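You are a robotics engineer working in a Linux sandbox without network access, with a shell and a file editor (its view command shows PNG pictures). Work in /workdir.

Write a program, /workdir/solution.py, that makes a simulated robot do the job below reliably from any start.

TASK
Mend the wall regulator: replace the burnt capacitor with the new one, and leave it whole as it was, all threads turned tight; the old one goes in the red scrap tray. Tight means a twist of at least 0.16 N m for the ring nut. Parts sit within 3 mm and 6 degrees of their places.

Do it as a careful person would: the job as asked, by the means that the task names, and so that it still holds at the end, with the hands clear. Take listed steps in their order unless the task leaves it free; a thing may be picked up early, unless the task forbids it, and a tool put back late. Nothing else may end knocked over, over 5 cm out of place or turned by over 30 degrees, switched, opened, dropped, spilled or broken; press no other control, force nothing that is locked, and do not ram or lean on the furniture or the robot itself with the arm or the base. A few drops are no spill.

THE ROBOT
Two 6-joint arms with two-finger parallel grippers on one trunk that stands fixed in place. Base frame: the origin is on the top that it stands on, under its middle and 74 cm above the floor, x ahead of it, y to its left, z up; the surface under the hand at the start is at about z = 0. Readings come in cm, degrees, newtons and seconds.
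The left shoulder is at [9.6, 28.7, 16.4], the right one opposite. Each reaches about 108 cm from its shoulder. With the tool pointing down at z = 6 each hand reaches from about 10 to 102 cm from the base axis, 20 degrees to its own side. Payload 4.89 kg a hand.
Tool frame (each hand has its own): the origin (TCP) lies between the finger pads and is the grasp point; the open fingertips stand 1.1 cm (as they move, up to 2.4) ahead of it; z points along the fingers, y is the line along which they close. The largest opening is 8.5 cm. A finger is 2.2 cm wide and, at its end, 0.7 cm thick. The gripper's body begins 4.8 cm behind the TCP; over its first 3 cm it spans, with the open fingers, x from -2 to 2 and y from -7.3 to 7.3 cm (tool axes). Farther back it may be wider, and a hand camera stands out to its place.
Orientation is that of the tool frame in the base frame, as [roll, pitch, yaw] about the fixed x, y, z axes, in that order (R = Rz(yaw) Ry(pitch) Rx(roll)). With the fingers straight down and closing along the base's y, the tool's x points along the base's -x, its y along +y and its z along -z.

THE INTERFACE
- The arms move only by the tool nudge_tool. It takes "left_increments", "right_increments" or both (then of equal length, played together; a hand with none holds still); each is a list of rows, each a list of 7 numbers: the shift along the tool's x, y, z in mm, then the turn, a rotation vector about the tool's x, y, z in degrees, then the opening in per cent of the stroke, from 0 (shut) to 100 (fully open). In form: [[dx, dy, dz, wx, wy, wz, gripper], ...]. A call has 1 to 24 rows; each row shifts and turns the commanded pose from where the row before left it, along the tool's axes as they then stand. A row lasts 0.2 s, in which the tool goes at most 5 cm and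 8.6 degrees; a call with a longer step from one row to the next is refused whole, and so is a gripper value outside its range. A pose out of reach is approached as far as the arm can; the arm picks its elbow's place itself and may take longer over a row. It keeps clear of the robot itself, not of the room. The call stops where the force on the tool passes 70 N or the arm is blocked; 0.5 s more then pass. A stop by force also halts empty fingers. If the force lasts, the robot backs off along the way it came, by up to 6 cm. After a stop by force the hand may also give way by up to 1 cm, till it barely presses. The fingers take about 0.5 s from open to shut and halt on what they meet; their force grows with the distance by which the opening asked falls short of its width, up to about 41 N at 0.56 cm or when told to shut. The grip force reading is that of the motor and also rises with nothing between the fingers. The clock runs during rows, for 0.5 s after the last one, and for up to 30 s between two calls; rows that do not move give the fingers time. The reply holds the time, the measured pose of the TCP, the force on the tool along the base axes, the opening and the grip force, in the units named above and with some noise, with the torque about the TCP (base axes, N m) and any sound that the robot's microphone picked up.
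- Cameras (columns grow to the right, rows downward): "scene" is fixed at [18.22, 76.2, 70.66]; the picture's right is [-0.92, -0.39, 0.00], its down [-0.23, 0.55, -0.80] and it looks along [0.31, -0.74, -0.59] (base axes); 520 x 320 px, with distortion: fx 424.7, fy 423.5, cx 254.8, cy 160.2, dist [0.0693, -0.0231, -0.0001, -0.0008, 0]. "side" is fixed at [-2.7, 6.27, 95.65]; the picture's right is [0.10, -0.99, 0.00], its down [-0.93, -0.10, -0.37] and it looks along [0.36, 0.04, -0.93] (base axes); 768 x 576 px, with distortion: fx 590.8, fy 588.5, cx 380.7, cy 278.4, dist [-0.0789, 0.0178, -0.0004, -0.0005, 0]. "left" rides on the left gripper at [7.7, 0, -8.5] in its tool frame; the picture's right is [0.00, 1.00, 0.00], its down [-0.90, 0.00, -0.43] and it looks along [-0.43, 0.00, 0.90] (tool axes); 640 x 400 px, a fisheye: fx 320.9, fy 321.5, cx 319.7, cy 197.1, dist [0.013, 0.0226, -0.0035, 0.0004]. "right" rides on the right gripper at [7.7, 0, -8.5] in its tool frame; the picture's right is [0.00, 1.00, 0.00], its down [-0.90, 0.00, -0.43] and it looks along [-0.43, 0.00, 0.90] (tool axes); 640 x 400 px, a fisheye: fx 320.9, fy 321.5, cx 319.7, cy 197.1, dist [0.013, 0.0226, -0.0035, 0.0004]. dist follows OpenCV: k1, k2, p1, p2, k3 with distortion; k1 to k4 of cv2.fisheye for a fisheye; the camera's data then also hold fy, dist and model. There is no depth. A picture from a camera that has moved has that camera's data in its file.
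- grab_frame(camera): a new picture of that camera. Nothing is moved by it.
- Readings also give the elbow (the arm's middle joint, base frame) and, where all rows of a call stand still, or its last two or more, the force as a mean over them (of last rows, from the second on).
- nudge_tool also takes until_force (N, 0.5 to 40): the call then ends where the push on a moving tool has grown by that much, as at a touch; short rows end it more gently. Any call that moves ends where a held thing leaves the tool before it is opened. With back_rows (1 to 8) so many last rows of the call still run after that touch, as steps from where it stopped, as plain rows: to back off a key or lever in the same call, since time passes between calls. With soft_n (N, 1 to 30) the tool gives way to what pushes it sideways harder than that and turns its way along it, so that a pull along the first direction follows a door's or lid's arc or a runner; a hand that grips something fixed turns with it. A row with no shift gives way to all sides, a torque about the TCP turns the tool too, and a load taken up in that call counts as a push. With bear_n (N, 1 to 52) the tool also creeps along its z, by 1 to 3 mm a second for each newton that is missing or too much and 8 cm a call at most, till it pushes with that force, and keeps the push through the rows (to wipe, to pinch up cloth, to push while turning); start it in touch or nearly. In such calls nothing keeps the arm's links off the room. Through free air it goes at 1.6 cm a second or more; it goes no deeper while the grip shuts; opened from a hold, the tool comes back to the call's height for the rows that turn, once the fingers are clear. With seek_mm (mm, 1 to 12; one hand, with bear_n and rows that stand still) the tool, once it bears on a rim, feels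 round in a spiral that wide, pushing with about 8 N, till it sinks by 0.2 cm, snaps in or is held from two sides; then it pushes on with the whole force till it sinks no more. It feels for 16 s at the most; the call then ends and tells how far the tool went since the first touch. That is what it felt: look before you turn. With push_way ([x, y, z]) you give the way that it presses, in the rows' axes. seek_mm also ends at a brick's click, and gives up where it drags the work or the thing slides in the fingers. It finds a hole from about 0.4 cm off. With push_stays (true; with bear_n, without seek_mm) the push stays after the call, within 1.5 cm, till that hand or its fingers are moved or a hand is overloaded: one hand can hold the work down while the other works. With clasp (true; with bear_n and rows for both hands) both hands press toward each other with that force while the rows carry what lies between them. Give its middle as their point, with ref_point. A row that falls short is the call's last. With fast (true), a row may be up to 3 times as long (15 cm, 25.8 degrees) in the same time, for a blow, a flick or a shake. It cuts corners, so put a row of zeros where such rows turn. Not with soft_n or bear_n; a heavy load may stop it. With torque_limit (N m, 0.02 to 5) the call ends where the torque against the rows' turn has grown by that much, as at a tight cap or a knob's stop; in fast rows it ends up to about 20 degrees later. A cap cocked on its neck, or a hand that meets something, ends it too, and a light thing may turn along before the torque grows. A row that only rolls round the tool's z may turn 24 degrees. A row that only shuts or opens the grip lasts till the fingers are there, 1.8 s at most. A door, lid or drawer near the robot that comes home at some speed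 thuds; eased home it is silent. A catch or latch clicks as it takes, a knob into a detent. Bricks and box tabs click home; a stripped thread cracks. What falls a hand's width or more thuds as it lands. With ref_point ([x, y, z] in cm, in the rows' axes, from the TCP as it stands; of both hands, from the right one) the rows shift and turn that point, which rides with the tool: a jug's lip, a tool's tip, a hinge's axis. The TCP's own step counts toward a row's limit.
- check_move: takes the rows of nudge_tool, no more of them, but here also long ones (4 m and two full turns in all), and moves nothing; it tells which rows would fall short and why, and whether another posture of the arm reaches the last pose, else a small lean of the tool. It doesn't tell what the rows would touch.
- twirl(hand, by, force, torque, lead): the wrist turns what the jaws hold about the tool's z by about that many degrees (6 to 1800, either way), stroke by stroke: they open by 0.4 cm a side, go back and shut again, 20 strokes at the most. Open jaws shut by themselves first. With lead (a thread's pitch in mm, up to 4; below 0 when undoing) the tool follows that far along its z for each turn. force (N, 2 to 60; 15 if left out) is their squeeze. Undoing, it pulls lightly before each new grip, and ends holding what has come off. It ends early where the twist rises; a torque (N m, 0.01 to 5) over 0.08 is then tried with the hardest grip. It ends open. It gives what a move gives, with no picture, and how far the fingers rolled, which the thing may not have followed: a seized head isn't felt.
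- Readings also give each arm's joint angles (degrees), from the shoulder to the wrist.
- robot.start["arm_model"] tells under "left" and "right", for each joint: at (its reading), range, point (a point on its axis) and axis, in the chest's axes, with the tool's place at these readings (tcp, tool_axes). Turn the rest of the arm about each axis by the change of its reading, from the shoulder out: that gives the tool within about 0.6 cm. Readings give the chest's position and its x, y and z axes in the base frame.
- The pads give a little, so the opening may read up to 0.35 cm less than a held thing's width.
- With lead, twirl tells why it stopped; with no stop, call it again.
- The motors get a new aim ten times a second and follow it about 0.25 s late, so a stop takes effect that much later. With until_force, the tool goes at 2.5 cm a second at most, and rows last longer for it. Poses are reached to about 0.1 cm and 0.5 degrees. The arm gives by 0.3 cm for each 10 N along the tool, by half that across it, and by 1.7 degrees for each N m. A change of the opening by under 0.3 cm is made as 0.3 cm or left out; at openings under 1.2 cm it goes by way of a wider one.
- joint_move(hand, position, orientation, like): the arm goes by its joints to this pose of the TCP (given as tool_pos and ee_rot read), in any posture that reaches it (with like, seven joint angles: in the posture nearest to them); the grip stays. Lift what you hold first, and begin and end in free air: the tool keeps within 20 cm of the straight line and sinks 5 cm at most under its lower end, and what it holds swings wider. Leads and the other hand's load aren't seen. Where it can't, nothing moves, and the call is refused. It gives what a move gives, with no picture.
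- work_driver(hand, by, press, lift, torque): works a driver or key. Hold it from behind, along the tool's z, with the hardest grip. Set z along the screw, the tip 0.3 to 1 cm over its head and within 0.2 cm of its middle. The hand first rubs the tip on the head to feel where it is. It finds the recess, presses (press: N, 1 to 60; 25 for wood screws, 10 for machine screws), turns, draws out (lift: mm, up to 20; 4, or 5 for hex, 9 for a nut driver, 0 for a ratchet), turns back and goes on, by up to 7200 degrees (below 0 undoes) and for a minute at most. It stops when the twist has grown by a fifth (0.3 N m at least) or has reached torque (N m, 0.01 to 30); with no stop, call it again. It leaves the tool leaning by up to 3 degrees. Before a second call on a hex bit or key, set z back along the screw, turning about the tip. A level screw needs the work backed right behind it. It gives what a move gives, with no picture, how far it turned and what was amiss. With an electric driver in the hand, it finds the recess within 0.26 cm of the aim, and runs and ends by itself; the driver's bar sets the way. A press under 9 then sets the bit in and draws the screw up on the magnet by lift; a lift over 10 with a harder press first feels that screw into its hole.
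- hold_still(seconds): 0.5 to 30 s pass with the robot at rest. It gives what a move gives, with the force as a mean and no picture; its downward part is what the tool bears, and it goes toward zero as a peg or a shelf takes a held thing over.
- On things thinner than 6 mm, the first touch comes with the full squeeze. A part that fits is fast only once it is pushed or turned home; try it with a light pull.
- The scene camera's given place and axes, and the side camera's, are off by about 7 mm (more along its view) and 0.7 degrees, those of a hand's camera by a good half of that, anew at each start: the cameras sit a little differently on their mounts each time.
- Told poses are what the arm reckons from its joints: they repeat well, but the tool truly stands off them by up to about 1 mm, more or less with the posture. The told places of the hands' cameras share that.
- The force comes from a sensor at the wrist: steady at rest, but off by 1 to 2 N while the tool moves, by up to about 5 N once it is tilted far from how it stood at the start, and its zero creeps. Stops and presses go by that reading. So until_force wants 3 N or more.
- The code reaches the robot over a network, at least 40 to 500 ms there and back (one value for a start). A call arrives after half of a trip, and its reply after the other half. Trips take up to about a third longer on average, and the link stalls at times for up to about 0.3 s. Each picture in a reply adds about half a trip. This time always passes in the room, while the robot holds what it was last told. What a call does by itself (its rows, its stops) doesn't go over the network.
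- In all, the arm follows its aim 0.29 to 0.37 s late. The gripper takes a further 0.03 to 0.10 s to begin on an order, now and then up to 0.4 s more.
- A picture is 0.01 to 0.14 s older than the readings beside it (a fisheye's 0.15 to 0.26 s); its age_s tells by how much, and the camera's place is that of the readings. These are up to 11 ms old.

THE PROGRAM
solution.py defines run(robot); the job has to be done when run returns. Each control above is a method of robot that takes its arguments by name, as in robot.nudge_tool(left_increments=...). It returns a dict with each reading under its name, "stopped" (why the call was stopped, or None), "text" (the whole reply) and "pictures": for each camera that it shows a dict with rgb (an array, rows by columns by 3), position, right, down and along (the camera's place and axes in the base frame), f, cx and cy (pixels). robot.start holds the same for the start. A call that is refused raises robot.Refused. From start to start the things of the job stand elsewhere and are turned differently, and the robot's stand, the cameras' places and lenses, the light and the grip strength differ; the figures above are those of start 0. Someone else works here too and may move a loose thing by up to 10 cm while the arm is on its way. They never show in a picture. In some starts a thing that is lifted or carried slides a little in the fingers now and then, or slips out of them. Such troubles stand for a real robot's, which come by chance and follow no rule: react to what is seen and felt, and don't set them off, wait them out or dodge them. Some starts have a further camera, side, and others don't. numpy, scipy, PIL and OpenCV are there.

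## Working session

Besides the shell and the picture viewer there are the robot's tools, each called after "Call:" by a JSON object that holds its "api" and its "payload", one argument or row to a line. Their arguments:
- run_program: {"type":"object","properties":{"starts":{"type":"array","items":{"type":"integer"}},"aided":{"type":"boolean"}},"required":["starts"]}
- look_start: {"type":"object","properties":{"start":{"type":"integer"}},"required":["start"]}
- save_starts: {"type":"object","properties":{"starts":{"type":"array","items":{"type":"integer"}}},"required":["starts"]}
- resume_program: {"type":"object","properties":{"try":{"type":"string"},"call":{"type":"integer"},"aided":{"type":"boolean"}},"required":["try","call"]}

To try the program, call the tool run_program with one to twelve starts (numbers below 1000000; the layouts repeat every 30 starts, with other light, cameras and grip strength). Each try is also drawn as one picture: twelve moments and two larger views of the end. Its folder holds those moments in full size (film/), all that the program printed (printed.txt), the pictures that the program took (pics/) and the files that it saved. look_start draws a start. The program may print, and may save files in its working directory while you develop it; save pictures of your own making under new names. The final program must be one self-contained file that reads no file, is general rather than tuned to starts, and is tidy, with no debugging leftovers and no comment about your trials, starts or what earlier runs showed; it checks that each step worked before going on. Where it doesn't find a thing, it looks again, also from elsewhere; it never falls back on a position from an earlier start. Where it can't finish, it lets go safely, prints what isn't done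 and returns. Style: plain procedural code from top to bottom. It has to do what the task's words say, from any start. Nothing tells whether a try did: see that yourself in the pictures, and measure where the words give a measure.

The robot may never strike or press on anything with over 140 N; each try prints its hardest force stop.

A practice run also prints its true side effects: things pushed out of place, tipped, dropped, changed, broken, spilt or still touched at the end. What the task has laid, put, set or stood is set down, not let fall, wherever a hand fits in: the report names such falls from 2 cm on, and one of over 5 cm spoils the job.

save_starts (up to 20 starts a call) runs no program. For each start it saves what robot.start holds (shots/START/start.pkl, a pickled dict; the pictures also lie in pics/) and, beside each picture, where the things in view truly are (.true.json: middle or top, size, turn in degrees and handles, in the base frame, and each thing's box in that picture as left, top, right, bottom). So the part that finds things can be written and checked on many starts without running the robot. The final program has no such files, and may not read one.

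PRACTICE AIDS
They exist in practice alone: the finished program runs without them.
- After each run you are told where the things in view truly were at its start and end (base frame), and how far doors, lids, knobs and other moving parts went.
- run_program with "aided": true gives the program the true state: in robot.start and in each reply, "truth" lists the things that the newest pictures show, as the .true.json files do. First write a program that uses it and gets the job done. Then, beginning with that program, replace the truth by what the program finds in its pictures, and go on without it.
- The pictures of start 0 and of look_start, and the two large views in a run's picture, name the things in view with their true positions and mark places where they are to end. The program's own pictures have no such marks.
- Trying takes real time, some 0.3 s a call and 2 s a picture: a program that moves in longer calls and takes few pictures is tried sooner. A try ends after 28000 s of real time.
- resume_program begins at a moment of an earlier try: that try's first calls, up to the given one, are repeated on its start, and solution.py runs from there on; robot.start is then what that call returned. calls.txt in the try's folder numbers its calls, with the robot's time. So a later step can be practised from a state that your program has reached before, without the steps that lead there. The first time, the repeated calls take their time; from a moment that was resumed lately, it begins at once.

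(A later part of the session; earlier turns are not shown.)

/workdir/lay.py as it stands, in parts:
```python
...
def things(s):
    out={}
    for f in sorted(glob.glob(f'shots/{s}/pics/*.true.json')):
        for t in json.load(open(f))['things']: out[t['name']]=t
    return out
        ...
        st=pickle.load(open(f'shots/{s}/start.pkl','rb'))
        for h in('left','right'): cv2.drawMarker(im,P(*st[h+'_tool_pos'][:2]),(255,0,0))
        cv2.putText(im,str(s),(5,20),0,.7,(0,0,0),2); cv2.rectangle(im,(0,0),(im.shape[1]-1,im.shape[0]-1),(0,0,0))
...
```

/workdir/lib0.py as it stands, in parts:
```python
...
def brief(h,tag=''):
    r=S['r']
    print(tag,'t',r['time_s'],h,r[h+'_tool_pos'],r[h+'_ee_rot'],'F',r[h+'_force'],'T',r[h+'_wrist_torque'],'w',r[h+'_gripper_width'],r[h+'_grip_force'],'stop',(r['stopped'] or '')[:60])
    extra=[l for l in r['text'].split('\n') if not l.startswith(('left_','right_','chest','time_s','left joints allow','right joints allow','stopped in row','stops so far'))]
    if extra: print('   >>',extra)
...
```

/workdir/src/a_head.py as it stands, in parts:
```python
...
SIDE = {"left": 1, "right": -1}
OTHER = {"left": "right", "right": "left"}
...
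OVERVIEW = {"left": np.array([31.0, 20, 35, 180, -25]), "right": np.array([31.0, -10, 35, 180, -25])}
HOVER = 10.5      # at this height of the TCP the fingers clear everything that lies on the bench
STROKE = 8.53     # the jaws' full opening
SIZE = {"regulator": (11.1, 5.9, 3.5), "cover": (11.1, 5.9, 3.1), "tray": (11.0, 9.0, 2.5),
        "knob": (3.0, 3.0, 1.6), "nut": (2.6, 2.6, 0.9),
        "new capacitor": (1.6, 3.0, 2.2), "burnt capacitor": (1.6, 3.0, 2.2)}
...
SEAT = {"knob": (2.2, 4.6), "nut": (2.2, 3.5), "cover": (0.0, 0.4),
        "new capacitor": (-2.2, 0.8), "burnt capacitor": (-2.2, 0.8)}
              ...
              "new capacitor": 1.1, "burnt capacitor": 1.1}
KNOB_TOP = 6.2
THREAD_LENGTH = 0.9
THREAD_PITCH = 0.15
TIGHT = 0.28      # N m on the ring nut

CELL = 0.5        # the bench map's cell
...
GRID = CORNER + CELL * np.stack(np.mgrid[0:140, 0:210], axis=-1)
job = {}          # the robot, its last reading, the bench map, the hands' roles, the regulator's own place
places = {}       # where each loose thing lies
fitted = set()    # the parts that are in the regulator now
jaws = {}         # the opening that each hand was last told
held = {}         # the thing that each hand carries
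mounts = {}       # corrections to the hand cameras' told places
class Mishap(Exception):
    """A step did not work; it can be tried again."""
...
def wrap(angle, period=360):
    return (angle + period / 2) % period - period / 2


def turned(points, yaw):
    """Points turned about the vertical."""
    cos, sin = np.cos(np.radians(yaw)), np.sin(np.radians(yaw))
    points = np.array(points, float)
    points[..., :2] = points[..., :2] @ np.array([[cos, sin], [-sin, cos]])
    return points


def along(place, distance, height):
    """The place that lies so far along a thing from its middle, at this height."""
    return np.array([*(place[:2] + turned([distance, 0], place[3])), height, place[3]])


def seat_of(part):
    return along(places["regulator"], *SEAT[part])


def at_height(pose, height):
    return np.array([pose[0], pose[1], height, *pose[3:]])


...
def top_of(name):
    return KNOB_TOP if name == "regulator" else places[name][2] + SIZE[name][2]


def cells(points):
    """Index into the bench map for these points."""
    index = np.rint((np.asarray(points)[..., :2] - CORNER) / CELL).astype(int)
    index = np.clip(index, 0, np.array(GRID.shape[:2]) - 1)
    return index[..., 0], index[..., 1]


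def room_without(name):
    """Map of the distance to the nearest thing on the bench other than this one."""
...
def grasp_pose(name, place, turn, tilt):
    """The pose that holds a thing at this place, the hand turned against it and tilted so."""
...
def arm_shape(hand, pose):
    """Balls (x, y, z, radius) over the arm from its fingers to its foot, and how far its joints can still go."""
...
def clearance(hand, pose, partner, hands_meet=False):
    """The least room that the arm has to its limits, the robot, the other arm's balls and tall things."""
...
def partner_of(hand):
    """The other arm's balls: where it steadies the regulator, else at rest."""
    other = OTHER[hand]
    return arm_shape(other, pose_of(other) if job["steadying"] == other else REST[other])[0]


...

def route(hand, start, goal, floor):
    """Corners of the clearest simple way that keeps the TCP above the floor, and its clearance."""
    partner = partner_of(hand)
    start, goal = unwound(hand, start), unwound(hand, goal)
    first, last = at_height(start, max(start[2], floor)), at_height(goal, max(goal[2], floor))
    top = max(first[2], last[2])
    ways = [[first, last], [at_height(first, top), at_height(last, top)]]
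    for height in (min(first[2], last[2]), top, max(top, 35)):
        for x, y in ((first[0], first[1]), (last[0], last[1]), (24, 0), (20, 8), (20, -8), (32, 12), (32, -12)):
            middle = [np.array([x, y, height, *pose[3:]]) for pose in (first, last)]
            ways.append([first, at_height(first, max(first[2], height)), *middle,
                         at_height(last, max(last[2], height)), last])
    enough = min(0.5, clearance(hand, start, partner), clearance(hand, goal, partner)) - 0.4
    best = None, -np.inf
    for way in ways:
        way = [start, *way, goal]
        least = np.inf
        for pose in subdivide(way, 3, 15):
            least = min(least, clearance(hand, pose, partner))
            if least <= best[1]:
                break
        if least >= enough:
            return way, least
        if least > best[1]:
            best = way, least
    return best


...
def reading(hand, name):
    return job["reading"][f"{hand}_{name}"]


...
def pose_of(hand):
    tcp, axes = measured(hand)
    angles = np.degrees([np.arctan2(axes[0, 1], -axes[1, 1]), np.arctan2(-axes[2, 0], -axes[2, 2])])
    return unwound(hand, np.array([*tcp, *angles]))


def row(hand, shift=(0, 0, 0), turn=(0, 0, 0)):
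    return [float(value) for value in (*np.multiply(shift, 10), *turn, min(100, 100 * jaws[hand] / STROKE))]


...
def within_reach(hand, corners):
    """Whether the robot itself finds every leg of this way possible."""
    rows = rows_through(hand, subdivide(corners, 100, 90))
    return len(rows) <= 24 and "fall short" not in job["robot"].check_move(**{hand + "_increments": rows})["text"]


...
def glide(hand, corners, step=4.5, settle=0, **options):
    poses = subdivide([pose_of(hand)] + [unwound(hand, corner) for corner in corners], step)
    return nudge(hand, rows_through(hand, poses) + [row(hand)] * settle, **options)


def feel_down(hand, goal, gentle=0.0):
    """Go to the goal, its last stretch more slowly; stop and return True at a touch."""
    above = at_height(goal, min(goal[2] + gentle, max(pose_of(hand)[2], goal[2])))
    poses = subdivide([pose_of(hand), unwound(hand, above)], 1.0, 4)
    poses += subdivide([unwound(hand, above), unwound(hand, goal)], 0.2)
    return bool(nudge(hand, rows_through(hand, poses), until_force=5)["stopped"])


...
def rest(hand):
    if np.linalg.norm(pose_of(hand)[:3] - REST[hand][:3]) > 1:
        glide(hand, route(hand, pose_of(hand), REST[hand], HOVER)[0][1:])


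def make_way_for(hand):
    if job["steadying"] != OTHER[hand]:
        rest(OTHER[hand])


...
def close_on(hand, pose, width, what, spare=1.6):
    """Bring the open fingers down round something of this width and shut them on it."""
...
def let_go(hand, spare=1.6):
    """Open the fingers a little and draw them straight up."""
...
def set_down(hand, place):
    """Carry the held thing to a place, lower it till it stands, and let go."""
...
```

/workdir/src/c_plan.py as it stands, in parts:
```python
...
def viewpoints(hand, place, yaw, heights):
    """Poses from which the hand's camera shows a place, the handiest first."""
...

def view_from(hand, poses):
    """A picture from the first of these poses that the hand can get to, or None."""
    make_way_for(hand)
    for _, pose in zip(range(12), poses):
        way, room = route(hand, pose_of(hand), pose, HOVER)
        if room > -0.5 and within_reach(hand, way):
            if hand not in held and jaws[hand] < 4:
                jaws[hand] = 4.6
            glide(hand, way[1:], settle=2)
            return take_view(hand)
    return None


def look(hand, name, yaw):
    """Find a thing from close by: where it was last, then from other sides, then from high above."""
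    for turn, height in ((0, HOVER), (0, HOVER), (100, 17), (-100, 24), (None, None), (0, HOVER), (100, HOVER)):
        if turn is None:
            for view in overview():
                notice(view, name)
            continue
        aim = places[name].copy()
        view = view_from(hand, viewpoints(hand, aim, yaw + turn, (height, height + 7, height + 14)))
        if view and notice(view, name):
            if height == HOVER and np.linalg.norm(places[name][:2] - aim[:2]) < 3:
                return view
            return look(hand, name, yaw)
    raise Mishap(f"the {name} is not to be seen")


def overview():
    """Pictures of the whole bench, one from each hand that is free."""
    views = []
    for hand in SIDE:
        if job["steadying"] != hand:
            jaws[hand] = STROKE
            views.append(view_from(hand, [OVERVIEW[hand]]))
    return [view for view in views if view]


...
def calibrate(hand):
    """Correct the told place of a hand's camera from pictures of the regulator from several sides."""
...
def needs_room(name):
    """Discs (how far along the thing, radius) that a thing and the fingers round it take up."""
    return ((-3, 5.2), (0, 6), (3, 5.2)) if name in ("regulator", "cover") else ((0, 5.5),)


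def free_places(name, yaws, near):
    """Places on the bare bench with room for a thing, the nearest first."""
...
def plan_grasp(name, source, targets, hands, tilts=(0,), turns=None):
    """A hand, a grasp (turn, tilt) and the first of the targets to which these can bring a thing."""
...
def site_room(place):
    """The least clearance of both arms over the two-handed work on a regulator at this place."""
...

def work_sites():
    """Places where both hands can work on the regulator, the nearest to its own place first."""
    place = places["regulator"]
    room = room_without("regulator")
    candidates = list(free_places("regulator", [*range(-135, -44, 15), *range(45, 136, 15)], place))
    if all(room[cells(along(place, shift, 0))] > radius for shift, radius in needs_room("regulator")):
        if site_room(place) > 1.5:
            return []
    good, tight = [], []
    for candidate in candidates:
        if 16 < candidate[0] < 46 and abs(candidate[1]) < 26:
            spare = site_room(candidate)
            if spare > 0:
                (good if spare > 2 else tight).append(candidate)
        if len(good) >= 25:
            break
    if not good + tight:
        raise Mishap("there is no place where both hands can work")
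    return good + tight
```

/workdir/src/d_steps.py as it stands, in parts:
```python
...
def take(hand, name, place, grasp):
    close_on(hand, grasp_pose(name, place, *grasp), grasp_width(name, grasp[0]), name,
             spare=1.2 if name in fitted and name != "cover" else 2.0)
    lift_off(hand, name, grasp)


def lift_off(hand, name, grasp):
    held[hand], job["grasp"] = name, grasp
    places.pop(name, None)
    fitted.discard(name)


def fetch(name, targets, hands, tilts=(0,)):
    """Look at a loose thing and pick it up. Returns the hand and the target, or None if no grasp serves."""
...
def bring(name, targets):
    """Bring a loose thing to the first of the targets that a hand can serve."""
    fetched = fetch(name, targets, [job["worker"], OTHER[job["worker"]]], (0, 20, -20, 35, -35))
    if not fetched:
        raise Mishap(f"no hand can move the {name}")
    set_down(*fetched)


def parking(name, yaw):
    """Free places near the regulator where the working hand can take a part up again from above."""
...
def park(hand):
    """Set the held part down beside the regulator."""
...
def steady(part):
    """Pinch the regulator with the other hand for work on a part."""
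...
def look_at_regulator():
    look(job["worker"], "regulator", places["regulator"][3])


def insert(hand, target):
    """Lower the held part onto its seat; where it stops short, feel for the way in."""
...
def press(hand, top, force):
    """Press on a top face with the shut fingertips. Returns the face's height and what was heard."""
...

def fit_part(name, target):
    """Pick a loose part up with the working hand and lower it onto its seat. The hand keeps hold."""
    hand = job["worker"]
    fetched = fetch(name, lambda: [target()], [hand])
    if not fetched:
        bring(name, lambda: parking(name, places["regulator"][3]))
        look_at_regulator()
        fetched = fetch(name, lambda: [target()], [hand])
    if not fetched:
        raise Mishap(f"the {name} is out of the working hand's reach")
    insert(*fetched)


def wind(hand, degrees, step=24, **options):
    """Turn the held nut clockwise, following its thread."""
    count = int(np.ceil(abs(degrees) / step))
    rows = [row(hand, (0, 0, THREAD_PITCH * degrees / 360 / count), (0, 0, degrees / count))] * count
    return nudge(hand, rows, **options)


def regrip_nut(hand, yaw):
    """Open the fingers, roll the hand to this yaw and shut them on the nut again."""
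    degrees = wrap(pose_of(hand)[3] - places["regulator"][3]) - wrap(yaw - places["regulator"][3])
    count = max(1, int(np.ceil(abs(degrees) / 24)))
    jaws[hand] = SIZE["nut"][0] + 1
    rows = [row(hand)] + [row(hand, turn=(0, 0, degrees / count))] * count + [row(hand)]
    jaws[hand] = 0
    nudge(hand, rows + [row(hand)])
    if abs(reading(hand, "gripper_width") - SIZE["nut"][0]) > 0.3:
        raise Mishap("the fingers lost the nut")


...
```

```bash
cd /workdir/src; python3 - <<'EOF'
import re
s=open('a_head.py').read()
s=s.replace('''def route(hand, start, goal, floor):
    """Corners of the clearest simple way that keeps the TCP above the floor, and its clearance."""
    partner = partner_of(hand)
''','''def route(hand, start, goal, floor):
    """Corners of the clearest simple way that keeps the TCP above the floor, and its clearance."""
    partner = arm_shape(OTHER[hand], pose_of(OTHER[hand]))[0]
''')
s=s.replace('''    return KNOB_TOP if name == "regulator" else places[name][2] + SIZE[name][2]
''','''    if name == "regulator":
        return SEAT["knob"][1] + SIZE["knob"][2] if "knob" in fitted else SHAFT_TOP
    return places[name][2] + SIZE[name][2]
''')
s=s.replace('KNOB_TOP = 6.2\n','SHAFT_TOP = 5.6\n')
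open('a_head.py','w').write(s)
s=open('c_plan.py').read()
a=s.index('def view_from'); b=s.index('def overview')
s=s[:a]+'''def view_from(hand, poses):
    """A picture from the first of these poses that the hand can get to, or None."""
    make_way_for(hand)
    jaws[hand] = STROKE
    for _, pose in zip(range(12), poses):
        way, room = route(hand, pose_of(hand), pose, HOVER)
        if room > -0.5 and within_reach(hand, way):
            glide(hand, way[1:], settle=2)
            return take_view(hand)
    return None


def look(hand, name, yaw):
    """Find a thing from close by. Where it is not seen, look from other sides and from high above."""
    misses, seen = 0, True
    for _ in range(8):
        if not seen and misses % 3 == 2:
            seen = any(notice(view, name) for view in overview())
        aim, height = places[name].copy(), HOVER if seen else 20
        view = view_from(hand, viewpoints(hand, aim, yaw + (0, 100, -100)[misses % 3], (height, height + 6, height + 13)))
        seen = view is not None and notice(view, name)
        if seen and height == HOVER and np.linalg.norm(places[name][:2] - aim[:2]) < 3:
            return view
        misses += not seen
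    raise Mishap(f"the {name} is not to be seen")


'''+s[b:]
s=s.replace('''    views = []
    for hand in SIDE:
        if job["steadying"] != hand:
            jaws[hand] = STROKE
            views.append(view_from(hand, [OVERVIEW[hand]]))
    return [view for view in views if view]
''','''    views = [view_from(hand, [OVERVIEW[hand]]) for hand in SIDE if job["steadying"] != hand]
    return [view for view in views if view]
''')
a=s.index('def work_sites')
s=s[:a]+'''def is_work_site(place, spare):
    room = room_without("regulator")
    free = min(room[cells(along(place, shift, 0))] - radius for shift, radius in needs_room("regulator"))
    return free > spare - 2 and site_room(place) > spare


def work_sites():
    """Places where both hands can work on the regulator, the nearest first."""
    good, tight = [], []
    for place in free_places("regulator", [*range(-135, -44, 15), *range(45, 136, 15)], places["regulator"]):
        if 16 < place[0] < 46 and abs(place[1]) < 26 and len(good) < 25:
            spare = site_room(place)
            if spare > 0.8:
                (good if spare > 2 else tight).append(place)
    return good + tight

'''
open('c_plan.py','w').write(s)
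s=open('d_steps.py').read()
a=s.index('def regrip_nut')
s=s[:a]+'''def regrip_nut(hand, turn):
    """Open the fingers, roll the hand back to this turn against the regulator and grip the nut again."""
    degrees = wrap(pose_of(hand)[3] - places["regulator"][3]) - turn
    lowest = grasp_pose("nut", seat_of("nut"), 0, 0)[2] + (0.07 if turn > 0 else 0)
    rise = max(0, lowest - pose_of(hand)[2])
    count = max(1, int(np.ceil(abs(degrees) / 24)))
    jaws[hand] = SIZE["nut"][0] + 1
    rows = [row(hand)] + [row(hand, turn=(0, 0, degrees / count))] * count + [row(hand, (0, 0, -rise))]
    jaws[hand] = 0
    nudge(hand, rows + [row(hand)])
    if abs(reading(hand, "gripper_width") - SIZE["nut"][0]) > 0.3:
        raise Mishap("the fingers lost the nut")


def seat(hand, name):
    """Note that a part sits in the regulator, and draw the hand off it."""
    fitted.add(name)
    let_go(hand, spare=1.0)


def check_seated(name, spot, force):
    """Press a part home and make sure by touch that its top is at the right height."""
    top = SEAT[name][1] + SIZE[name][2]
    height, heard = press(job["worker"], along(places["regulator"], spot, top), force)
    if abs(height - top) > 0.3:
        fitted.discard(name)
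        places[name] = seat_of(name) + [0, 0, height - top, 0]
        raise Mishap(f"the {name} is {height - top:.1f} cm off its height")
    return heard


def settle_regulator():
    """Have the regulator where both hands can work on it, seen from close by the working hand."""
    for attempt in range(3):
        if is_work_site(places["regulator"], 0 if attempt or mounts else 1.5):
            job["worker"] = "right" if wrap(places["regulator"][3]) < 0 else "left"
            if job["worker"] in mounts:
                look_at_regulator()
            else:
                calibrate(job["worker"])
            if is_work_site(places["regulator"], -0.3):
                return
        bring("regulator", work_sites)
    raise Mishap("there is no place where both hands can work")


# ---------------------------------------------------------------- the steps of the job

def pull_knob():
    if "knob" in fitted:
        settle_regulator()
        steady("knob")
        hand = job["worker"]
        take(hand, "knob", along(places["regulator"], SEAT["knob"][0] + 0.15, SEAT["knob"][1]), (0, 20))
        if glide(hand, [at_height(pose_of(hand), pose_of(hand)[2] + 3)], step=0.2, until_force=40)["stopped"]:
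            raise Mishap("the knob does not come off")
        park(hand)


def undo_nut():
    if "nut" in fitted:
        if job["steadying"] is None:
            settle_regulator()
        steady("nut")
        look_at_regulator()
        hand = job["worker"]
        close_on(hand, grasp_pose("nut", seat_of("nut"), -SWING, 0), SIZE["nut"][0], "nut", spare=1.2)
        for _ in range(22):
            wind(hand, -2 * SWING)
            job["nut raised"] += THREAD_PITCH * 2 * SWING / 360
            pose = pose_of(hand)
            if job["nut raised"] > THREAD_LENGTH:
                if not glide(hand, [at_height(pose, pose[2] + 1.5)], step=0.15, until_force=5)["stopped"]:
                    lift_off(hand, "nut", (SWING, 0))
                    park(hand)
                    break
                glide(hand, [pose], step=0.2)
            regrip_nut(hand, -SWING)
        else:
            raise Mishap("the nut does not come off")
    let_go(OTHER[job["worker"]])


def lift_cover():
    if "cover" in fitted:
        look_at_regulator()
        take(job["worker"], "cover", seat_of("cover"), (0, 0))
        park(job["worker"])


def tray_spots():
    tray = places["tray"]
    return [np.array([*along(tray, shift, 0.4)[:3], tray[3] + turn]) for shift in (0, 1.2, -1.2) for turn in (0, 90, 180, 270)]


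def in_tray(name):
    offset = turned(places[name][:2] - places["tray"][:2], -places["tray"][3])
    return places[name][2] < 1 and np.all(np.abs(offset) < np.array(SIZE["tray"][:2]) / 2 - 0.8)


def scrap_burnt_capacitor():
    name, hands = "burnt capacitor", [job["worker"], OTHER[job["worker"]]]
    plan = plan_grasp(name, seat_of(name) if name in fitted else places[name], tray_spots(), hands, turns=(0, 180))
    hand = plan[0] if plan else job["worker"]
    look(hand, "tray", pose_of(hand)[3])
    if name in fitted:
        look_at_regulator()
        plan = plan_grasp(name, seat_of(name), tray_spots(), hands, turns=(0, 180))
        hand = plan[0] if plan else job["worker"]
        take(hand, name, seat_of(name), plan[1] if plan else (0, 0))
        if plan:
            set_down(hand, plan[2])
        else:
            park(hand)
    if not in_tray(name):
        bring(name, tray_spots)
    look(hand, name, pose_of(hand)[3])
    if not in_tray(name):
        raise Mishap("the burnt capacitor is not in the tray")


def seat_new_capacitor():
    name = "new capacitor"
    look_at_regulator()
    if name not in fitted:
        insert(job["worker"], fetch_part(name, 0))
        seat(job["worker"], name)
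    check_seated(name, SEAT[name][0], 20)


def put_cover_on():
    look_at_regulator()
    if "cover" not in fitted:
        insert(job["worker"], fetch_part("cover", 0))
        seat(job["worker"], "cover")
    check_seated("cover", -1, 15)


def tighten_nut():
    settle_regulator()
    steady("nut")
    look_at_regulator()
    hand = job["worker"]
    if "nut" in fitted:
        close_on(hand, grasp_pose("nut", seat_of("nut") + [0, 0, 0.1, 0], SWING, 0), SIZE["nut"][0], "nut", spare=1.2)
    else:
        target = fetch_part("nut", THREAD_LENGTH)
        job["grasp"] = SWING, 0
        insert(hand, target)
        fitted.add(held.pop(hand))
        job["nut raised"] = THREAD_LENGTH
    for _ in range(18):
        unloaded = reading(hand, "wrist_torque")[2]
        if wind(hand, 2 * SWING, 24 if job["nut raised"] > 0.1 else 7, torque_limit=0.1)["stopped"]:
            break
        job["nut raised"] -= THREAD_PITCH * 2 * SWING / 360
        regrip_nut(hand, SWING)
    else:
        raise Mishap("the nut does not come up tight")
    if job["nut raised"] > 0.2:
        raise Mishap("the nut binds before it is down")
    for _ in range(14):
        nudge(hand, [row(hand, turn=(0, 0, 2))] + [row(hand)] * 2)
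        twist = reading(hand, "wrist_torque")[2] - unloaded
        if twist > TIGHT:
            break
    let_go(hand, spare=1.0)
    if twist < 0.7 * TIGHT:
        raise Mishap(f"the nut takes a twist of only {twist:.2f} N m")
    let_go(OTHER[hand])


def push_knob_on():
    hand = job["worker"]
    look_at_regulator()
    if "knob" not in fitted:
        insert(hand, fetch_part("knob", 0.12))
        seat(hand, "knob")
    for _ in range(4):
        askew = wrap(pointer_yaw(look(hand, "regulator", places["regulator"][3]), seat_of("knob")) - places["regulator"][3])
        if abs(askew) < 2.5:
            break
        pose = grasp_pose("knob", seat_of("knob") + [0, 0, 0.3, 0], np.clip(askew / 2, -60, 60), 0)
        close_on(hand, pose, SIZE["knob"][0], "knob", spare=1.2)
        glide(hand, [pose_of(hand) - [0, 0, 0, np.clip(askew, -120, 120), 0]])
        let_go(hand, spare=1.0)
    else:
        raise Mishap("the knob's pointer does not stay at OFF")
    if "heard" not in check_seated("knob", SEAT["knob"][0], 52):
        raise Mishap("the knob did not snap home")


def put_regulator_back():
    home = job.get("home")
    if home is not None:
        bring("regulator", lambda: [home])


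def recover(part):
    """After a mishap: put down what is held, free the hands and find the step's part again."""
    for hand in (job["worker"], OTHER[job["worker"]]):
        if held.get(hand) == "regulator":
            set_down(hand, free_places("regulator", [pose_of(hand)[3] - job["grasp"][0]], pose_of(hand))[0])
        elif hand in held:
            park(hand)
        let_go(hand)


def run(robot):
    job.update(robot=robot, reading=robot.start, steadying=None, worker="right")
    job.update({"nut raised": 0.0, "bare": np.ones(GRID.shape[:2], bool), "tall": np.full((*GRID.shape[:2], 1), 99.0)})
    jaws.update(left=STROKE, right=STROKE)
    fitted.update(("knob", "nut", "cover", "burnt capacitor"))
    steps = [("find the things", survey, None),
             ("pull the knob off", pull_knob, "knob"),
             ("undo the ring nut", undo_nut, "nut"),
             ("lift the cover off", lift_cover, "cover"),
             ("put the burnt capacitor in the tray", scrap_burnt_capacitor, "burnt capacitor"),
             ("seat the new capacitor", seat_new_capacitor, "new capacitor"),
             ("put the cover on", put_cover_on, "cover"),
             ("tighten the ring nut", tighten_nut, "nut"),
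             ("push the knob on", push_knob_on, "knob"),
             ("put the regulator back", put_regulator_back, "regulator")]
    for number, (title, step, part) in enumerate(steps):
        for attempt in range(4):
            try:
                if attempt:
                    recover(part)
                step()
                print("done:", title)
                break
            except (Mishap, robot.Refused) as trouble:
                print(f"{title}: {trouble}")
        else:
            print("not done:", "; ".join(title for title, _, _ in steps[number:]))
            break
    for hand in SIDE:
        let_go(hand)
    for hand in SIDE:
        rest(hand)
'''
a=s.index('def fit_part'); b=s.index('def wind')
s=s[:a]+'''def fetch_part(name, above):
    """Pick a loose part up with the working hand, so that it can go to its seat. Returns that place."""
    def target():
        return [seat_of(name) + [0, 0, above, 0]]

    fetched = fetch(name, target, [job["worker"]])
    if not fetched:
        bring(name, lambda: parking(name, places["regulator"][3]))
        look_at_regulator()
        fetched = fetch(name, target, [job["worker"]])
    if not fetched:
        raise Mishap(f"the {name} is out of the working hand's reach")
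    return fetched[1]


'''+s[b:]
s=s.replace('''    held[hand], job["grasp"] = name, grasp
    places.pop(name, None)
''','''    held[hand], job["grasp"] = name, grasp
    place = places.pop(name, None)
    if name == "regulator":
        job.setdefault("home", place)
''')
open('d_steps.py','w').write(s)
s=open('a_head.py').read()
s=s.replace('TIGHT = 0.28 ','SWING = 84        # the hand rolls this far to either side in one stroke on the nut\nTIGHT = 0.28 ')
open('a_head.py','w').write(s)
EOF
cat > b_vision.py <<'EOF'

# ---------------------------------------------------------------- seeing

def take_view(hand):
    picture = job["robot"].grab_frame(camera=hand)["pictures"][hand]
    return {"hand": hand, "picture": picture}


def map_tall(blocked):
    heights = np.minimum(2.3 * CELL * ndimage.distance_transform_edt(blocked), 27)
    solid = heights[..., None] > np.arange(48)
    job["tall"] = ndimage.distance_transform_edt(~solid, sampling=(CELL, CELL, 1))

EOF
cat > h_truth.py <<'EOF'

# ================================================================ harness: truth in place of vision
import pickle, time
NAMES={"regulator":"regulator base","cover":"regulator cover","tray":"red scrap tray","knob":"speed knob","nut":"ring nut","new capacitor":"new capacitor","burnt capacitor":"burnt capacitor"}
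H={'n':0,'T':{},'t0':time.time()}
def take_view(hand):
    r=job["robot"].grab_frame(camera=hand)
    T={t['name']:t for t in r.get('truth') or []}; H['T'].update(T)
    H['n']+=1
    return {"hand":hand,"picture":r["pictures"][hand],"truth":T,'n':H['n']}
def keep(view,name):
    p=dict(view['picture']); p['rgb']=cv2.imencode('.png',p['rgb'])[1]
    pickle.dump(dict(hand=view['hand'],picture=p,truth=view['truth'],name=name,fitted=set(fitted),places=dict(places),steadying=job['steadying']),open(f"view{view['n']:03d}.pkl",'wb'))
def tplace(t):
    if 'top' in t: return np.array([*t['top'][:2],0,t['yaw']],float)
    return np.array([*t['centre'][:2],t['foot_top_z'][0],t['yaw']],float)
def notice(view,name):
    keep(view,name)
    t=view['truth'].get(NAMES[name])
    if t is None: return False
    places[name]=tplace(t); print('   seen',view['n'],name,places[name],t.get('tilt')); return True
def fit_mount(views):
    for v in views: keep(v,'calib')
    mounts[views[0]['hand']]=np.zeros(6)
def pointer_yaw(view,place):
    return view['truth']['speed knob']['yaw']
def map_bench(views):
    for v in views: keep(v,'survey')
    t=H['T']['regulator leaflet']
    loc=turned(GRID-t['centre'][:2],-t['yaw'])
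    blocked=(np.abs(loc)<np.array(t['size'][:2])/2).all(-1)
    job['bare']=~blocked&(GRID[...,0]>0)&(GRID[...,1]>-48)&(GRID[...,1]<52)
    map_tall(blocked)
EOF
cat > h_log.py <<'EOF'

# ================================================================ harness: log
import time as _time
_nudge=nudge
_T0=_time.time()
def nudge(hand,rows,**o):
    try:
        return _nudge(hand,rows,**o)
    finally:
        r=job['reading']; import sys
        who=[]; f=sys._getframe(1)
        while f and len(who)<3: who.append(f.f_code.co_name); f=f.f_back
        extra=[l[:170] for l in r['text'].split('\n') if not l.startswith(('left_','right_','chest','time_s','left joints allow','right joints allow','stopped in row','stops so far'))]
        print(f"      t{r['time_s']:.0f} {hand[0]} {'<'.join(who)} n{len(rows)}",np.round(pose_of(hand),2).tolist(),'F',reading(hand,'force'),'Tz',reading(hand,'wrist_torque')[2],'w',reading(hand,'gripper_width'),reading(hand,'grip_force'),'STOP '+r['stopped'][:90] if r['stopped'] else '',extra or '')
_run=run
def run(robot):
    try: _run(robot)
    finally: print('real seconds',round(_time.time()-_T0),'cpu',round(_time.process_time()))
EOF
cd ..; cat src/a_head.py src/b_vision.py src/c_plan.py src/d_steps.py src/h_truth.py src/h_log.py > solution.py; python3 -c "import solution"
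```

```text
(no output)
```

```bash
cd /workdir; cat > dry.py <<'EOF'
import sys,pickle,time,io,contextlib,numpy as np,traceback
from scipy.spatial.transform import Rotation
from lay import things
SRC=''.join(open('src/'+f).read() for f in ('a_head.py','b_vision.py','c_plan.py','d_steps.py','h_truth.py'))
class Fake:
    class Refused(Exception): pass
    def __init__(s,n,g):
        s.start=pickle.load(open(f'shots/{n}/start.pkl','rb')); s.r={k:v for k,v in s.start.items() if k!='pictures'}; s.g=g; s.t=0; s.n=0; s.least=9; s.where=''
    def check_move(s,**k): return {'text':'every row is in reach'}
    def grab_frame(s,camera): s.n+=1; s.t+=.5; return {'pictures':{camera:None}}
    def nudge_tool(s,**k):
        h='left' if 'left_increments' in k else 'right'; rows=k[h+'_increments']; assert 1<=len(rows)<=24
        p=np.array(s.r[h+'_tool_pos'],float); R=Rotation.from_euler('xyz',s.r[h+'_ee_rot'],degrees=True).as_matrix()
        f=sys._getframe(1); names=[]; loc={}
        while f: names.append(f.f_code.co_name); loc.setdefault(f.f_code.co_name,f.f_locals); f=f.f_back
        g=s.g; r=dict(s.r); r['stopped']=None; r['text']=''; s.r=r
        for w in rows:
            assert np.linalg.norm(w[:3])<=50 and (np.linalg.norm(w[3:6])<=8.6 or (abs(w[5])<=24 and np.hypot(w[3],w[4])<1e-6)),w
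            assert 0<=w[6]<=100
            p=p+R@np.array(w[:3])/10; R=R@Rotation.from_rotvec(w[3:6],degrees=True).as_matrix(); s.t+=max(.2,np.linalg.norm(w[:3])/25 if 'until_force' in k else 0)
            r[h+'_tool_pos']=p.tolist(); r[h+'_ee_rot']=Rotation.from_matrix(R).as_euler('xyz',degrees=True).tolist(); g['job']['reading']=r
            o=g['OTHER'][h]; c=g['clearance'](h,g['pose_of'](h),g['arm_shape'](o,g['pose_of'](o))[0],True)
            if c<s.least and s.t>12: s.least=c; s.where=(h,names[1:5],g['pose_of'](h).round())
        s.t+=.9
        if rows[-1][6]>0: r[h+'_gripper_width']=rows[-1][6]*.0853
        elif 'close_on' in loc: r[h+'_gripper_width']=loc['close_on']['width']
        elif 'steady' in loc: r[h+'_gripper_width']=5.9
        elif 'regrip_nut' in loc: r[h+'_gripper_width']=2.6
        elif 'press' in loc: r[h+'_gripper_width']=0
        if 'feel_down' in loc and names[2] in('set_down','insert','press'):
            r['stopped']='touch'; r[h+'_tool_pos'][2]=loc[names[2]]['goal'][2]
        if 'wind' in loc and 'tighten_nut' in loc and g['job']['nut raised']<.08: r['stopped']='torque'
        r[h+'_wrist_torque']=[0,0,.3 if names[1]=='tighten_nut' else 0]
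        if 'bear_n' in k: r['text']='heard: snap'
        return r
def one(n,verbose=False):
    g={}; exec(SRC,g); T=things(n); rob=Fake(n,g); g['H']['T'].update(T); g['keep']=lambda *a:0
    log=[]
    def notice(view,name):
        if name not in g['places']: g['places'][name]=g['tplace'](T[g['NAMES'][name]])
        return True
    g['notice']=notice; g['pointer_yaw']=lambda v,p:p[3]
    lo=g['lift_off']; sd=g['set_down']
    def lift_off(h,name,grasp): log.append(f"{h[0]}:{name[:5]}{grasp}"); lo(h,name,grasp)
    def set_down(h,place): log.append('>'+str(np.round(place[[0,1,3]]).astype(int).tolist()).replace(' ','')); sd(h,place)
    g['lift_off']=lift_off; g['set_down']=set_down
    t=time.time(); buf=io.StringIO()
    with contextlib.redirect_stdout(buf): g['run'](rob)
    bad=[l for l in buf.getvalue().split('\n') if l and not l.startswith('done')]
    print(n,f'cpu {time.time()-t:.0f} sim {rob.t:.0f} pics {rob.n} least {rob.least:.1f}',rob.where if rob.least<-.3 else '',' '.join(log).replace(', ',','),bad or '',flush=True)
for n in (map(int,sys.argv[1:]) if sys.argv[1:] else range(30)):
    try: one(n)
    except Exception: print(n); traceback.print_exc(); break
EOF
timeout 560 python3 dry.py 29 0 1 3 23
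```

```text
29 cpu 2 sim 441 pics 22 least 3.0  r:knob(0,20) >[28,-12,277] r:nut(84,0) >[36,-6,277] r:cover(0,0) >[35,-17,277] r:burnt(0,0) >[13,-14,5] r:new c(270,0) r:cover(0,0) r:nut(0,0) r:knob(0,0) 
0 cpu 2 sim 442 pics 22 least -0.1  r:knob(0,20) >[18,6,226] r:nut(84,0) >[16,13,226] r:cover(0,0) >[16,-5,226] r:burnt(0,0) >[26,-12,-90] r:new c(0,0) r:cover(0,0) r:nut(0,0) r:knob(0,0) 
1 cpu 3 sim 493 pics 24 least 1.3  r:regul(0,0) >[17,-2,-75] r:knob(0,20) >[22,-12,285] r:nut(84,0) >[14,-14,285] r:cover(0,0) >[30,-12,285] r:burnt(0,0) >[35,13,103] r:new c(180,0) r:cover(0,0) r:nut(0,0) r:knob(0,0) r:regul(0,0) >[13,0,-7] 
3 cpu 5 sim 521 pics 26 least 0.4  r:regul(0,0) >[17,8,-120] r:knob(0,20) >[12,-8,240] r:nut(84,0) >[14,-16,240] r:cover(0,0) >[22,-18,240] r:burnt(0,0) >[23,-5,-92] l:new c(90,-20) >[34,-8,-120] r:new c(0,0) r:cover(0,0) r:nut(0,0) r:knob(30,0) r:regul(0,0) >[15,11,-159] 
23 cpu 3 sim 488 pics 24 least -0.1  r:regul(0,0) >[34,25,-105] r:knob(0,20) >[32,4,255] r:nut(84,0) >[24,1,255] r:cover(0,0) >[38,-2,255] r:burnt(0,0) >[25,14,-131] r:new c(90,0) r:cover(0,0) r:nut(0,0) r:knob(0,0) r:regul(0,0) >[23,34,-130] 
```

```bash
cd /workdir; timeout 570 python3 dry.py | cut -c1-400
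```

```text
0 cpu 2 sim 442 pics 22 least -0.1  r:knob(0,20) >[18,6,226] r:nut(84,0) >[16,13,226] r:cover(0,0) >[16,-5,226] r:burnt(0,0) >[26,-12,-90] r:new c(0,0) r:cover(0,0) r:nut(0,0) r:knob(0,0) 
1 cpu 3 sim 493 pics 24 least 1.3  r:regul(0,0) >[17,-2,-75] r:knob(0,20) >[22,-12,285] r:nut(84,0) >[14,-14,285] r:cover(0,0) >[30,-12,285] r:burnt(0,0) >[35,13,103] r:new c(180,0) r:cover(0,0) r:nut(0,0) r:knob(0,0) r:regul(0,0) >[13,0,-7] 
2 cpu 1 sim 443 pics 22 least -0.3 ('left', ['glide', 'rest', 'make_way_for', 'view_from'], array([46., 29., 10., 74., 38.])) r:knob(0,20) >[26,2,254] r:nut(84,0) >[38,2,254] r:cover(0,0) >[36,-8,254] r:burnt(0,0) >[17,10,169] r:new c(270,0) r:cover(0,0) r:nut(0,0) r:knob(0,0) 
3 cpu 5 sim 521 pics 26 least 0.4  r:regul(0,0) >[17,8,-120] r:knob(0,20) >[12,-8,240] r:nut(84,0) >[14,-16,240] r:cover(0,0) >[22,-18,240] r:burnt(0,0) >[23,-5,-92] l:new c(90,-20) >[34,-8,-120] r:new c(0,0) r:cover(0,0) r:nut(0,0) r:knob(30,0) r:regul(0,0) >[15,11,-159] 
4 cpu 2 sim 488 pics 24 least 1.0  r:regul(180,0) >[23,4,60] l:knob(0,20) >[28,14,60] l:nut(84,0) >[34,10,60] l:cover(0,0) >[23,22,60] l:burnt(0,0) >[31,-12,-90] l:new c(270,0) l:cover(0,0) l:nut(0,0) l:knob(0,0) l:regul(0,0) >[24,5,-15] 
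5 cpu 1 sim 442 pics 22 least -1.3 ('left', ['glide', 'rest', 'make_way_for', 'view_from'], array([40., 24., 10., 87., 38.])) r:knob(0,20) >[26,0,267] r:nut(84,0) >[35,2,267] r:cover(0,0) >[16,1,267] r:burnt(0,0) >[20,-12,-180] r:new c(90,0) r:cover(0,0) r:nut(0,0) r:knob(0,0) 
6 cpu 2 sim 474 pics 24 least 1.4  r:regul(180,0) >[22,7,-105] r:knob(0,20) >[32,2,255] r:nut(84,0) >[12,-10,255] r:cover(0,0) >[36,-6,255] r:burnt(0,0) >[24,-8,-164] r:new c(90,0) r:cover(0,0) r:nut(0,0) r:knob(0,0) r:regul(0,0) >[20,9,-83] 
7 cpu 3 sim 492 pics 24 least 2.3  r:regul(180,0) >[29,16,-105] r:knob(0,20) >[24,6,255] r:nut(84,0) >[36,10,255] r:cover(0,0) >[18,12,255] r:burnt(0,0) >[26,-12,-90] r:new c(270,0) r:cover(0,0) r:nut(0,0) r:knob(0,0) r:regul(0,0) >[29,16,-31] 
8 cpu 4 sim 480 pics 24 least 0.3  r:regul(0,0) >[24,16,-120] r:knob(0,20) >[32,7,240] r:nut(84,0) >[12,10,240] r:cover(0,0) >[35,-2,240] r:burnt(0,0) >[22,1,100] r:new c(90,0) r:cover(0,0) r:nut(0,0) r:knob(0,0) r:regul(0,0) >[21,20,-66] 
9 cpu 2 sim 478 pics 24 least 0.1  r:regul(0,0) >[17,-6,-105] r:knob(0,20) >[22,-18,300] r:nut(84,0) >[12,-17,255] r:cover(0,0) >[28,-24,255] r:burnt(0,0) >[28,-8,-89] r:new c(180,0) r:cover(0,0) r:nut(0,0) r:knob(300,0) r:regul(0,0) >[11,-10,-104] 
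10 cpu 5 sim 532 pics 26 least 0.6  l:regul(0,20) >[20,13,-120] r:knob(0,20) >[26,4,240] r:nut(84,0) >[28,-4,240] r:cover(0,0) >[34,-8,240] r:burnt(0,0) >[17,-4,102] l:new c(270,0) >[23,-14,-120] r:new c(0,0) r:cover(0,0) r:nut(0,0) r:knob(0,0) l:regul(0,20) >[14,19,-154] 
11 cpu 1 sim 435 pics 22 least 2.0  r:knob(0,20) >[38,-22,271] r:nut(84,0) >[30,-22,271] r:cover(0,0) >[46,-24,271] r:burnt(0,0) >[20,-15,-58] r:new c(0,0) r:cover(0,0) r:nut(0,0) r:knob(0,0) 
12 cpu 2 sim 454 pics 22 least 1.4  r:knob(0,20) >[35,-6,292] r:nut(84,0) >[38,2,292] r:cover(0,0) >[40,-16,292] r:burnt(0,0) >[22,-12,97] r:new c(0,0) r:cover(0,0) r:nut(0,0) r:knob(0,0) 
13 cpu 3 sim 479 pics 24 least 1.3  r:regul(180,0) >[17,2,-105] r:knob(0,20) >[12,-8,255] r:nut(84,0) >[24,-4,255] r:cover(0,0) >[32,-5,255] r:burnt(0,0) >[22,-18,-170] r:new c(270,0) r:cover(0,0) r:nut(0,0) r:knob(0,0) r:regul(0,0) >[14,5,-52] 
14 cpu 5 sim 483 pics 24 least 0.6  r:regul(180,0) >[30,19,90] l:knob(0,20) >[30,31,90] l:nut(84,0) >[32,38,90] l:cover(0,0) >[14,2,90] l:burnt(0,0) >[17,17,132] l:new c(90,0) l:cover(0,0) l:nut(0,0) l:knob(0,0) l:regul(0,0) >[30,16,-85] 
15 cpu 2 sim 439 pics 22 least 0.8  r:knob(0,20) >[38,2,276] r:nut(84,0) >[38,-5,276] r:cover(0,0) >[46,-4,276] r:burnt(0,0) >[26,-9,-22] r:new c(270,0) r:cover(0,0) r:nut(0,0) r:knob(0,0) 
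16 cpu 2 sim 441 pics 22 least 0.8  r:knob(0,20) >[23,2,260] r:nut(84,0) >[18,10,260] r:cover(0,0) >[36,0,260] r:burnt(0,0) >[14,-4,366] r:new c(90,0) r:cover(0,0) r:nut(0,0) r:knob(0,0) 
17 cpu 2 sim 494 pics 24 least 1.3  r:regul(180,0) >[17,-2,-75] r:knob(0,20) >[22,-12,285] r:nut(84,0) >[14,-14,285] r:cover(0,0) >[30,-16,285] r:burnt(0,0) >[30,-1,84] r:new c(180,0) r:cover(0,0) r:nut(0,0) r:knob(0,0) r:regul(0,0) >[14,-1,-55] 
18 cpu 3 sim 486 pics 24 least 0.0  r:regul(0,0) >[18,12,-120] r:knob(0,20) >[17,0,240] r:nut(84,0) >[24,4,240] r:cover(0,0) >[23,-6,240] r:burnt(0,0) >[36,7,80] r:new c(90,0) r:cover(0,0) r:nut(0,0) r:knob(0,0) r:regul(0,0) >[16,12,-79] 
19 cpu 2 sim 448 pics 22 least 0.2  r:knob(0,20) >[23,7,245] r:nut(84,0) >[18,13,245] r:cover(0,0) >[18,-2,245] r:burnt(0,0) >[26,-14,92] r:new c(90,0) r:cover(0,0) r:nut(0,0) r:knob(0,0) 
20 cpu 2 sim 449 pics 22 least 0.7  r:knob(0,20) >[16,6,233] r:nut(84,0) >[32,6,233] r:cover(0,0) >[12,-8,233] r:burnt(0,0) >[25,-4,125] r:new c(0,0) r:cover(0,0) r:nut(0,0) r:knob(0,0) 
21 cpu 1 sim 435 pics 22 least 4.0  r:knob(0,20) >[35,-17,264] r:nut(84,0) >[28,-18,264] r:cover(0,0) >[42,-22,264] r:burnt(0,0) >[20,-9,10] r:new c(90,0) r:cover(0,0) r:nut(0,0) r:knob(0,0) 
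22 cpu 1 sim 442 pics 22 least 2.6  r:knob(0,20) >[34,-4,257] r:nut(84,0) >[41,-4,257] r:cover(0,0) >[26,6,257] r:burnt(0,0) >[21,-17,-176] r:new c(270,0) r:cover(0,0) r:nut(0,0) r:knob(0,0) 
23 cpu 3 sim 488 pics 24 least -0.1  r:regul(0,0) >[34,25,-105] r:knob(0,20) >[32,4,255] r:nut(84,0) >[24,1,255] r:cover(0,0) >[38,-2,255] r:burnt(0,0) >[25,14,-131] r:new c(90,0) r:cover(0,0) r:nut(0,0) r:knob(0,0) r:regul(0,0) >[23,34,-130] 
24 cpu 5 sim 497 pics 24 least 0.6  r:regul(180,0) >[32,24,-90] r:knob(0,20) >[22,14,270] r:nut(84,0) >[20,7,270] r:cover(0,0) >[41,1,270] r:burnt(0,0) >[30,5,-97] r:new c(180,0) r:cover(0,0) r:nut(0,0) r:knob(0,0) r:regul(0,0) >[32,24,-70] 
25 cpu 3 sim 482 pics 24 least 0.8  r:regul(180,0) >[26,16,-105] r:knob(0,20) >[22,6,255] r:nut(84,0) >[29,4,255] r:cover(0,0) >[16,12,255] r:burnt(0,0) >[23,-6,166] r:new c(90,0) r:cover(0,0) r:nut(0,0) r:knob(0,0) r:regul(0,0) >[26,16,-48] 
26 cpu 2 sim 476 pics 24 least 1.6  r:regul(0,0) >[35,-4,-120] r:knob(0,20) >[30,-14,240] r:nut(84,0) >[40,-14,240] r:cover(0,0) >[22,-17,240] r:burnt(0,0) >[19,-2,-44] r:new c(180,0) r:cover(0,0) r:nut(0,0) r:knob(0,0) r:regul(0,0) >[36,-4,-170] 
27 cpu 2 sim 473 pics 24 least 0.2  r:regul(0,0) >[26,8,-105] r:knob(0,20) >[24,-4,255] r:nut(84,0) >[34,2,255] r:cover(0,0) >[12,12,255] r:burnt(0,0) >[13,-4,351] r:new c(90,0) r:cover(0,0) r:nut(0,0) r:knob(0,0) r:regul(0,0) >[26,8,-93] 
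28 cpu 2 sim 444 pics 22 least 2.9  r:knob(0,20) >[17,1,229] r:nut(84,0) >[24,0,229] r:cover(0,0) >[18,-10,229] r:burnt(0,0) >[35,0,92] r:new c(270,0) r:cover(0,0) r:nut(0,0) r:knob(0,0) 
29 cpu 1 sim 441 pics 22 least 3.0  r:knob(0,20) >[28,-12,277] r:nut(84,0) >[36,-6,277] r:cover(0,0) >[35,-17,277] r:burnt(0,0) >[13,-14,5] r:new c(270,0) r:cover(0,0) r:nut(0,0) r:knob(0,0) 
```

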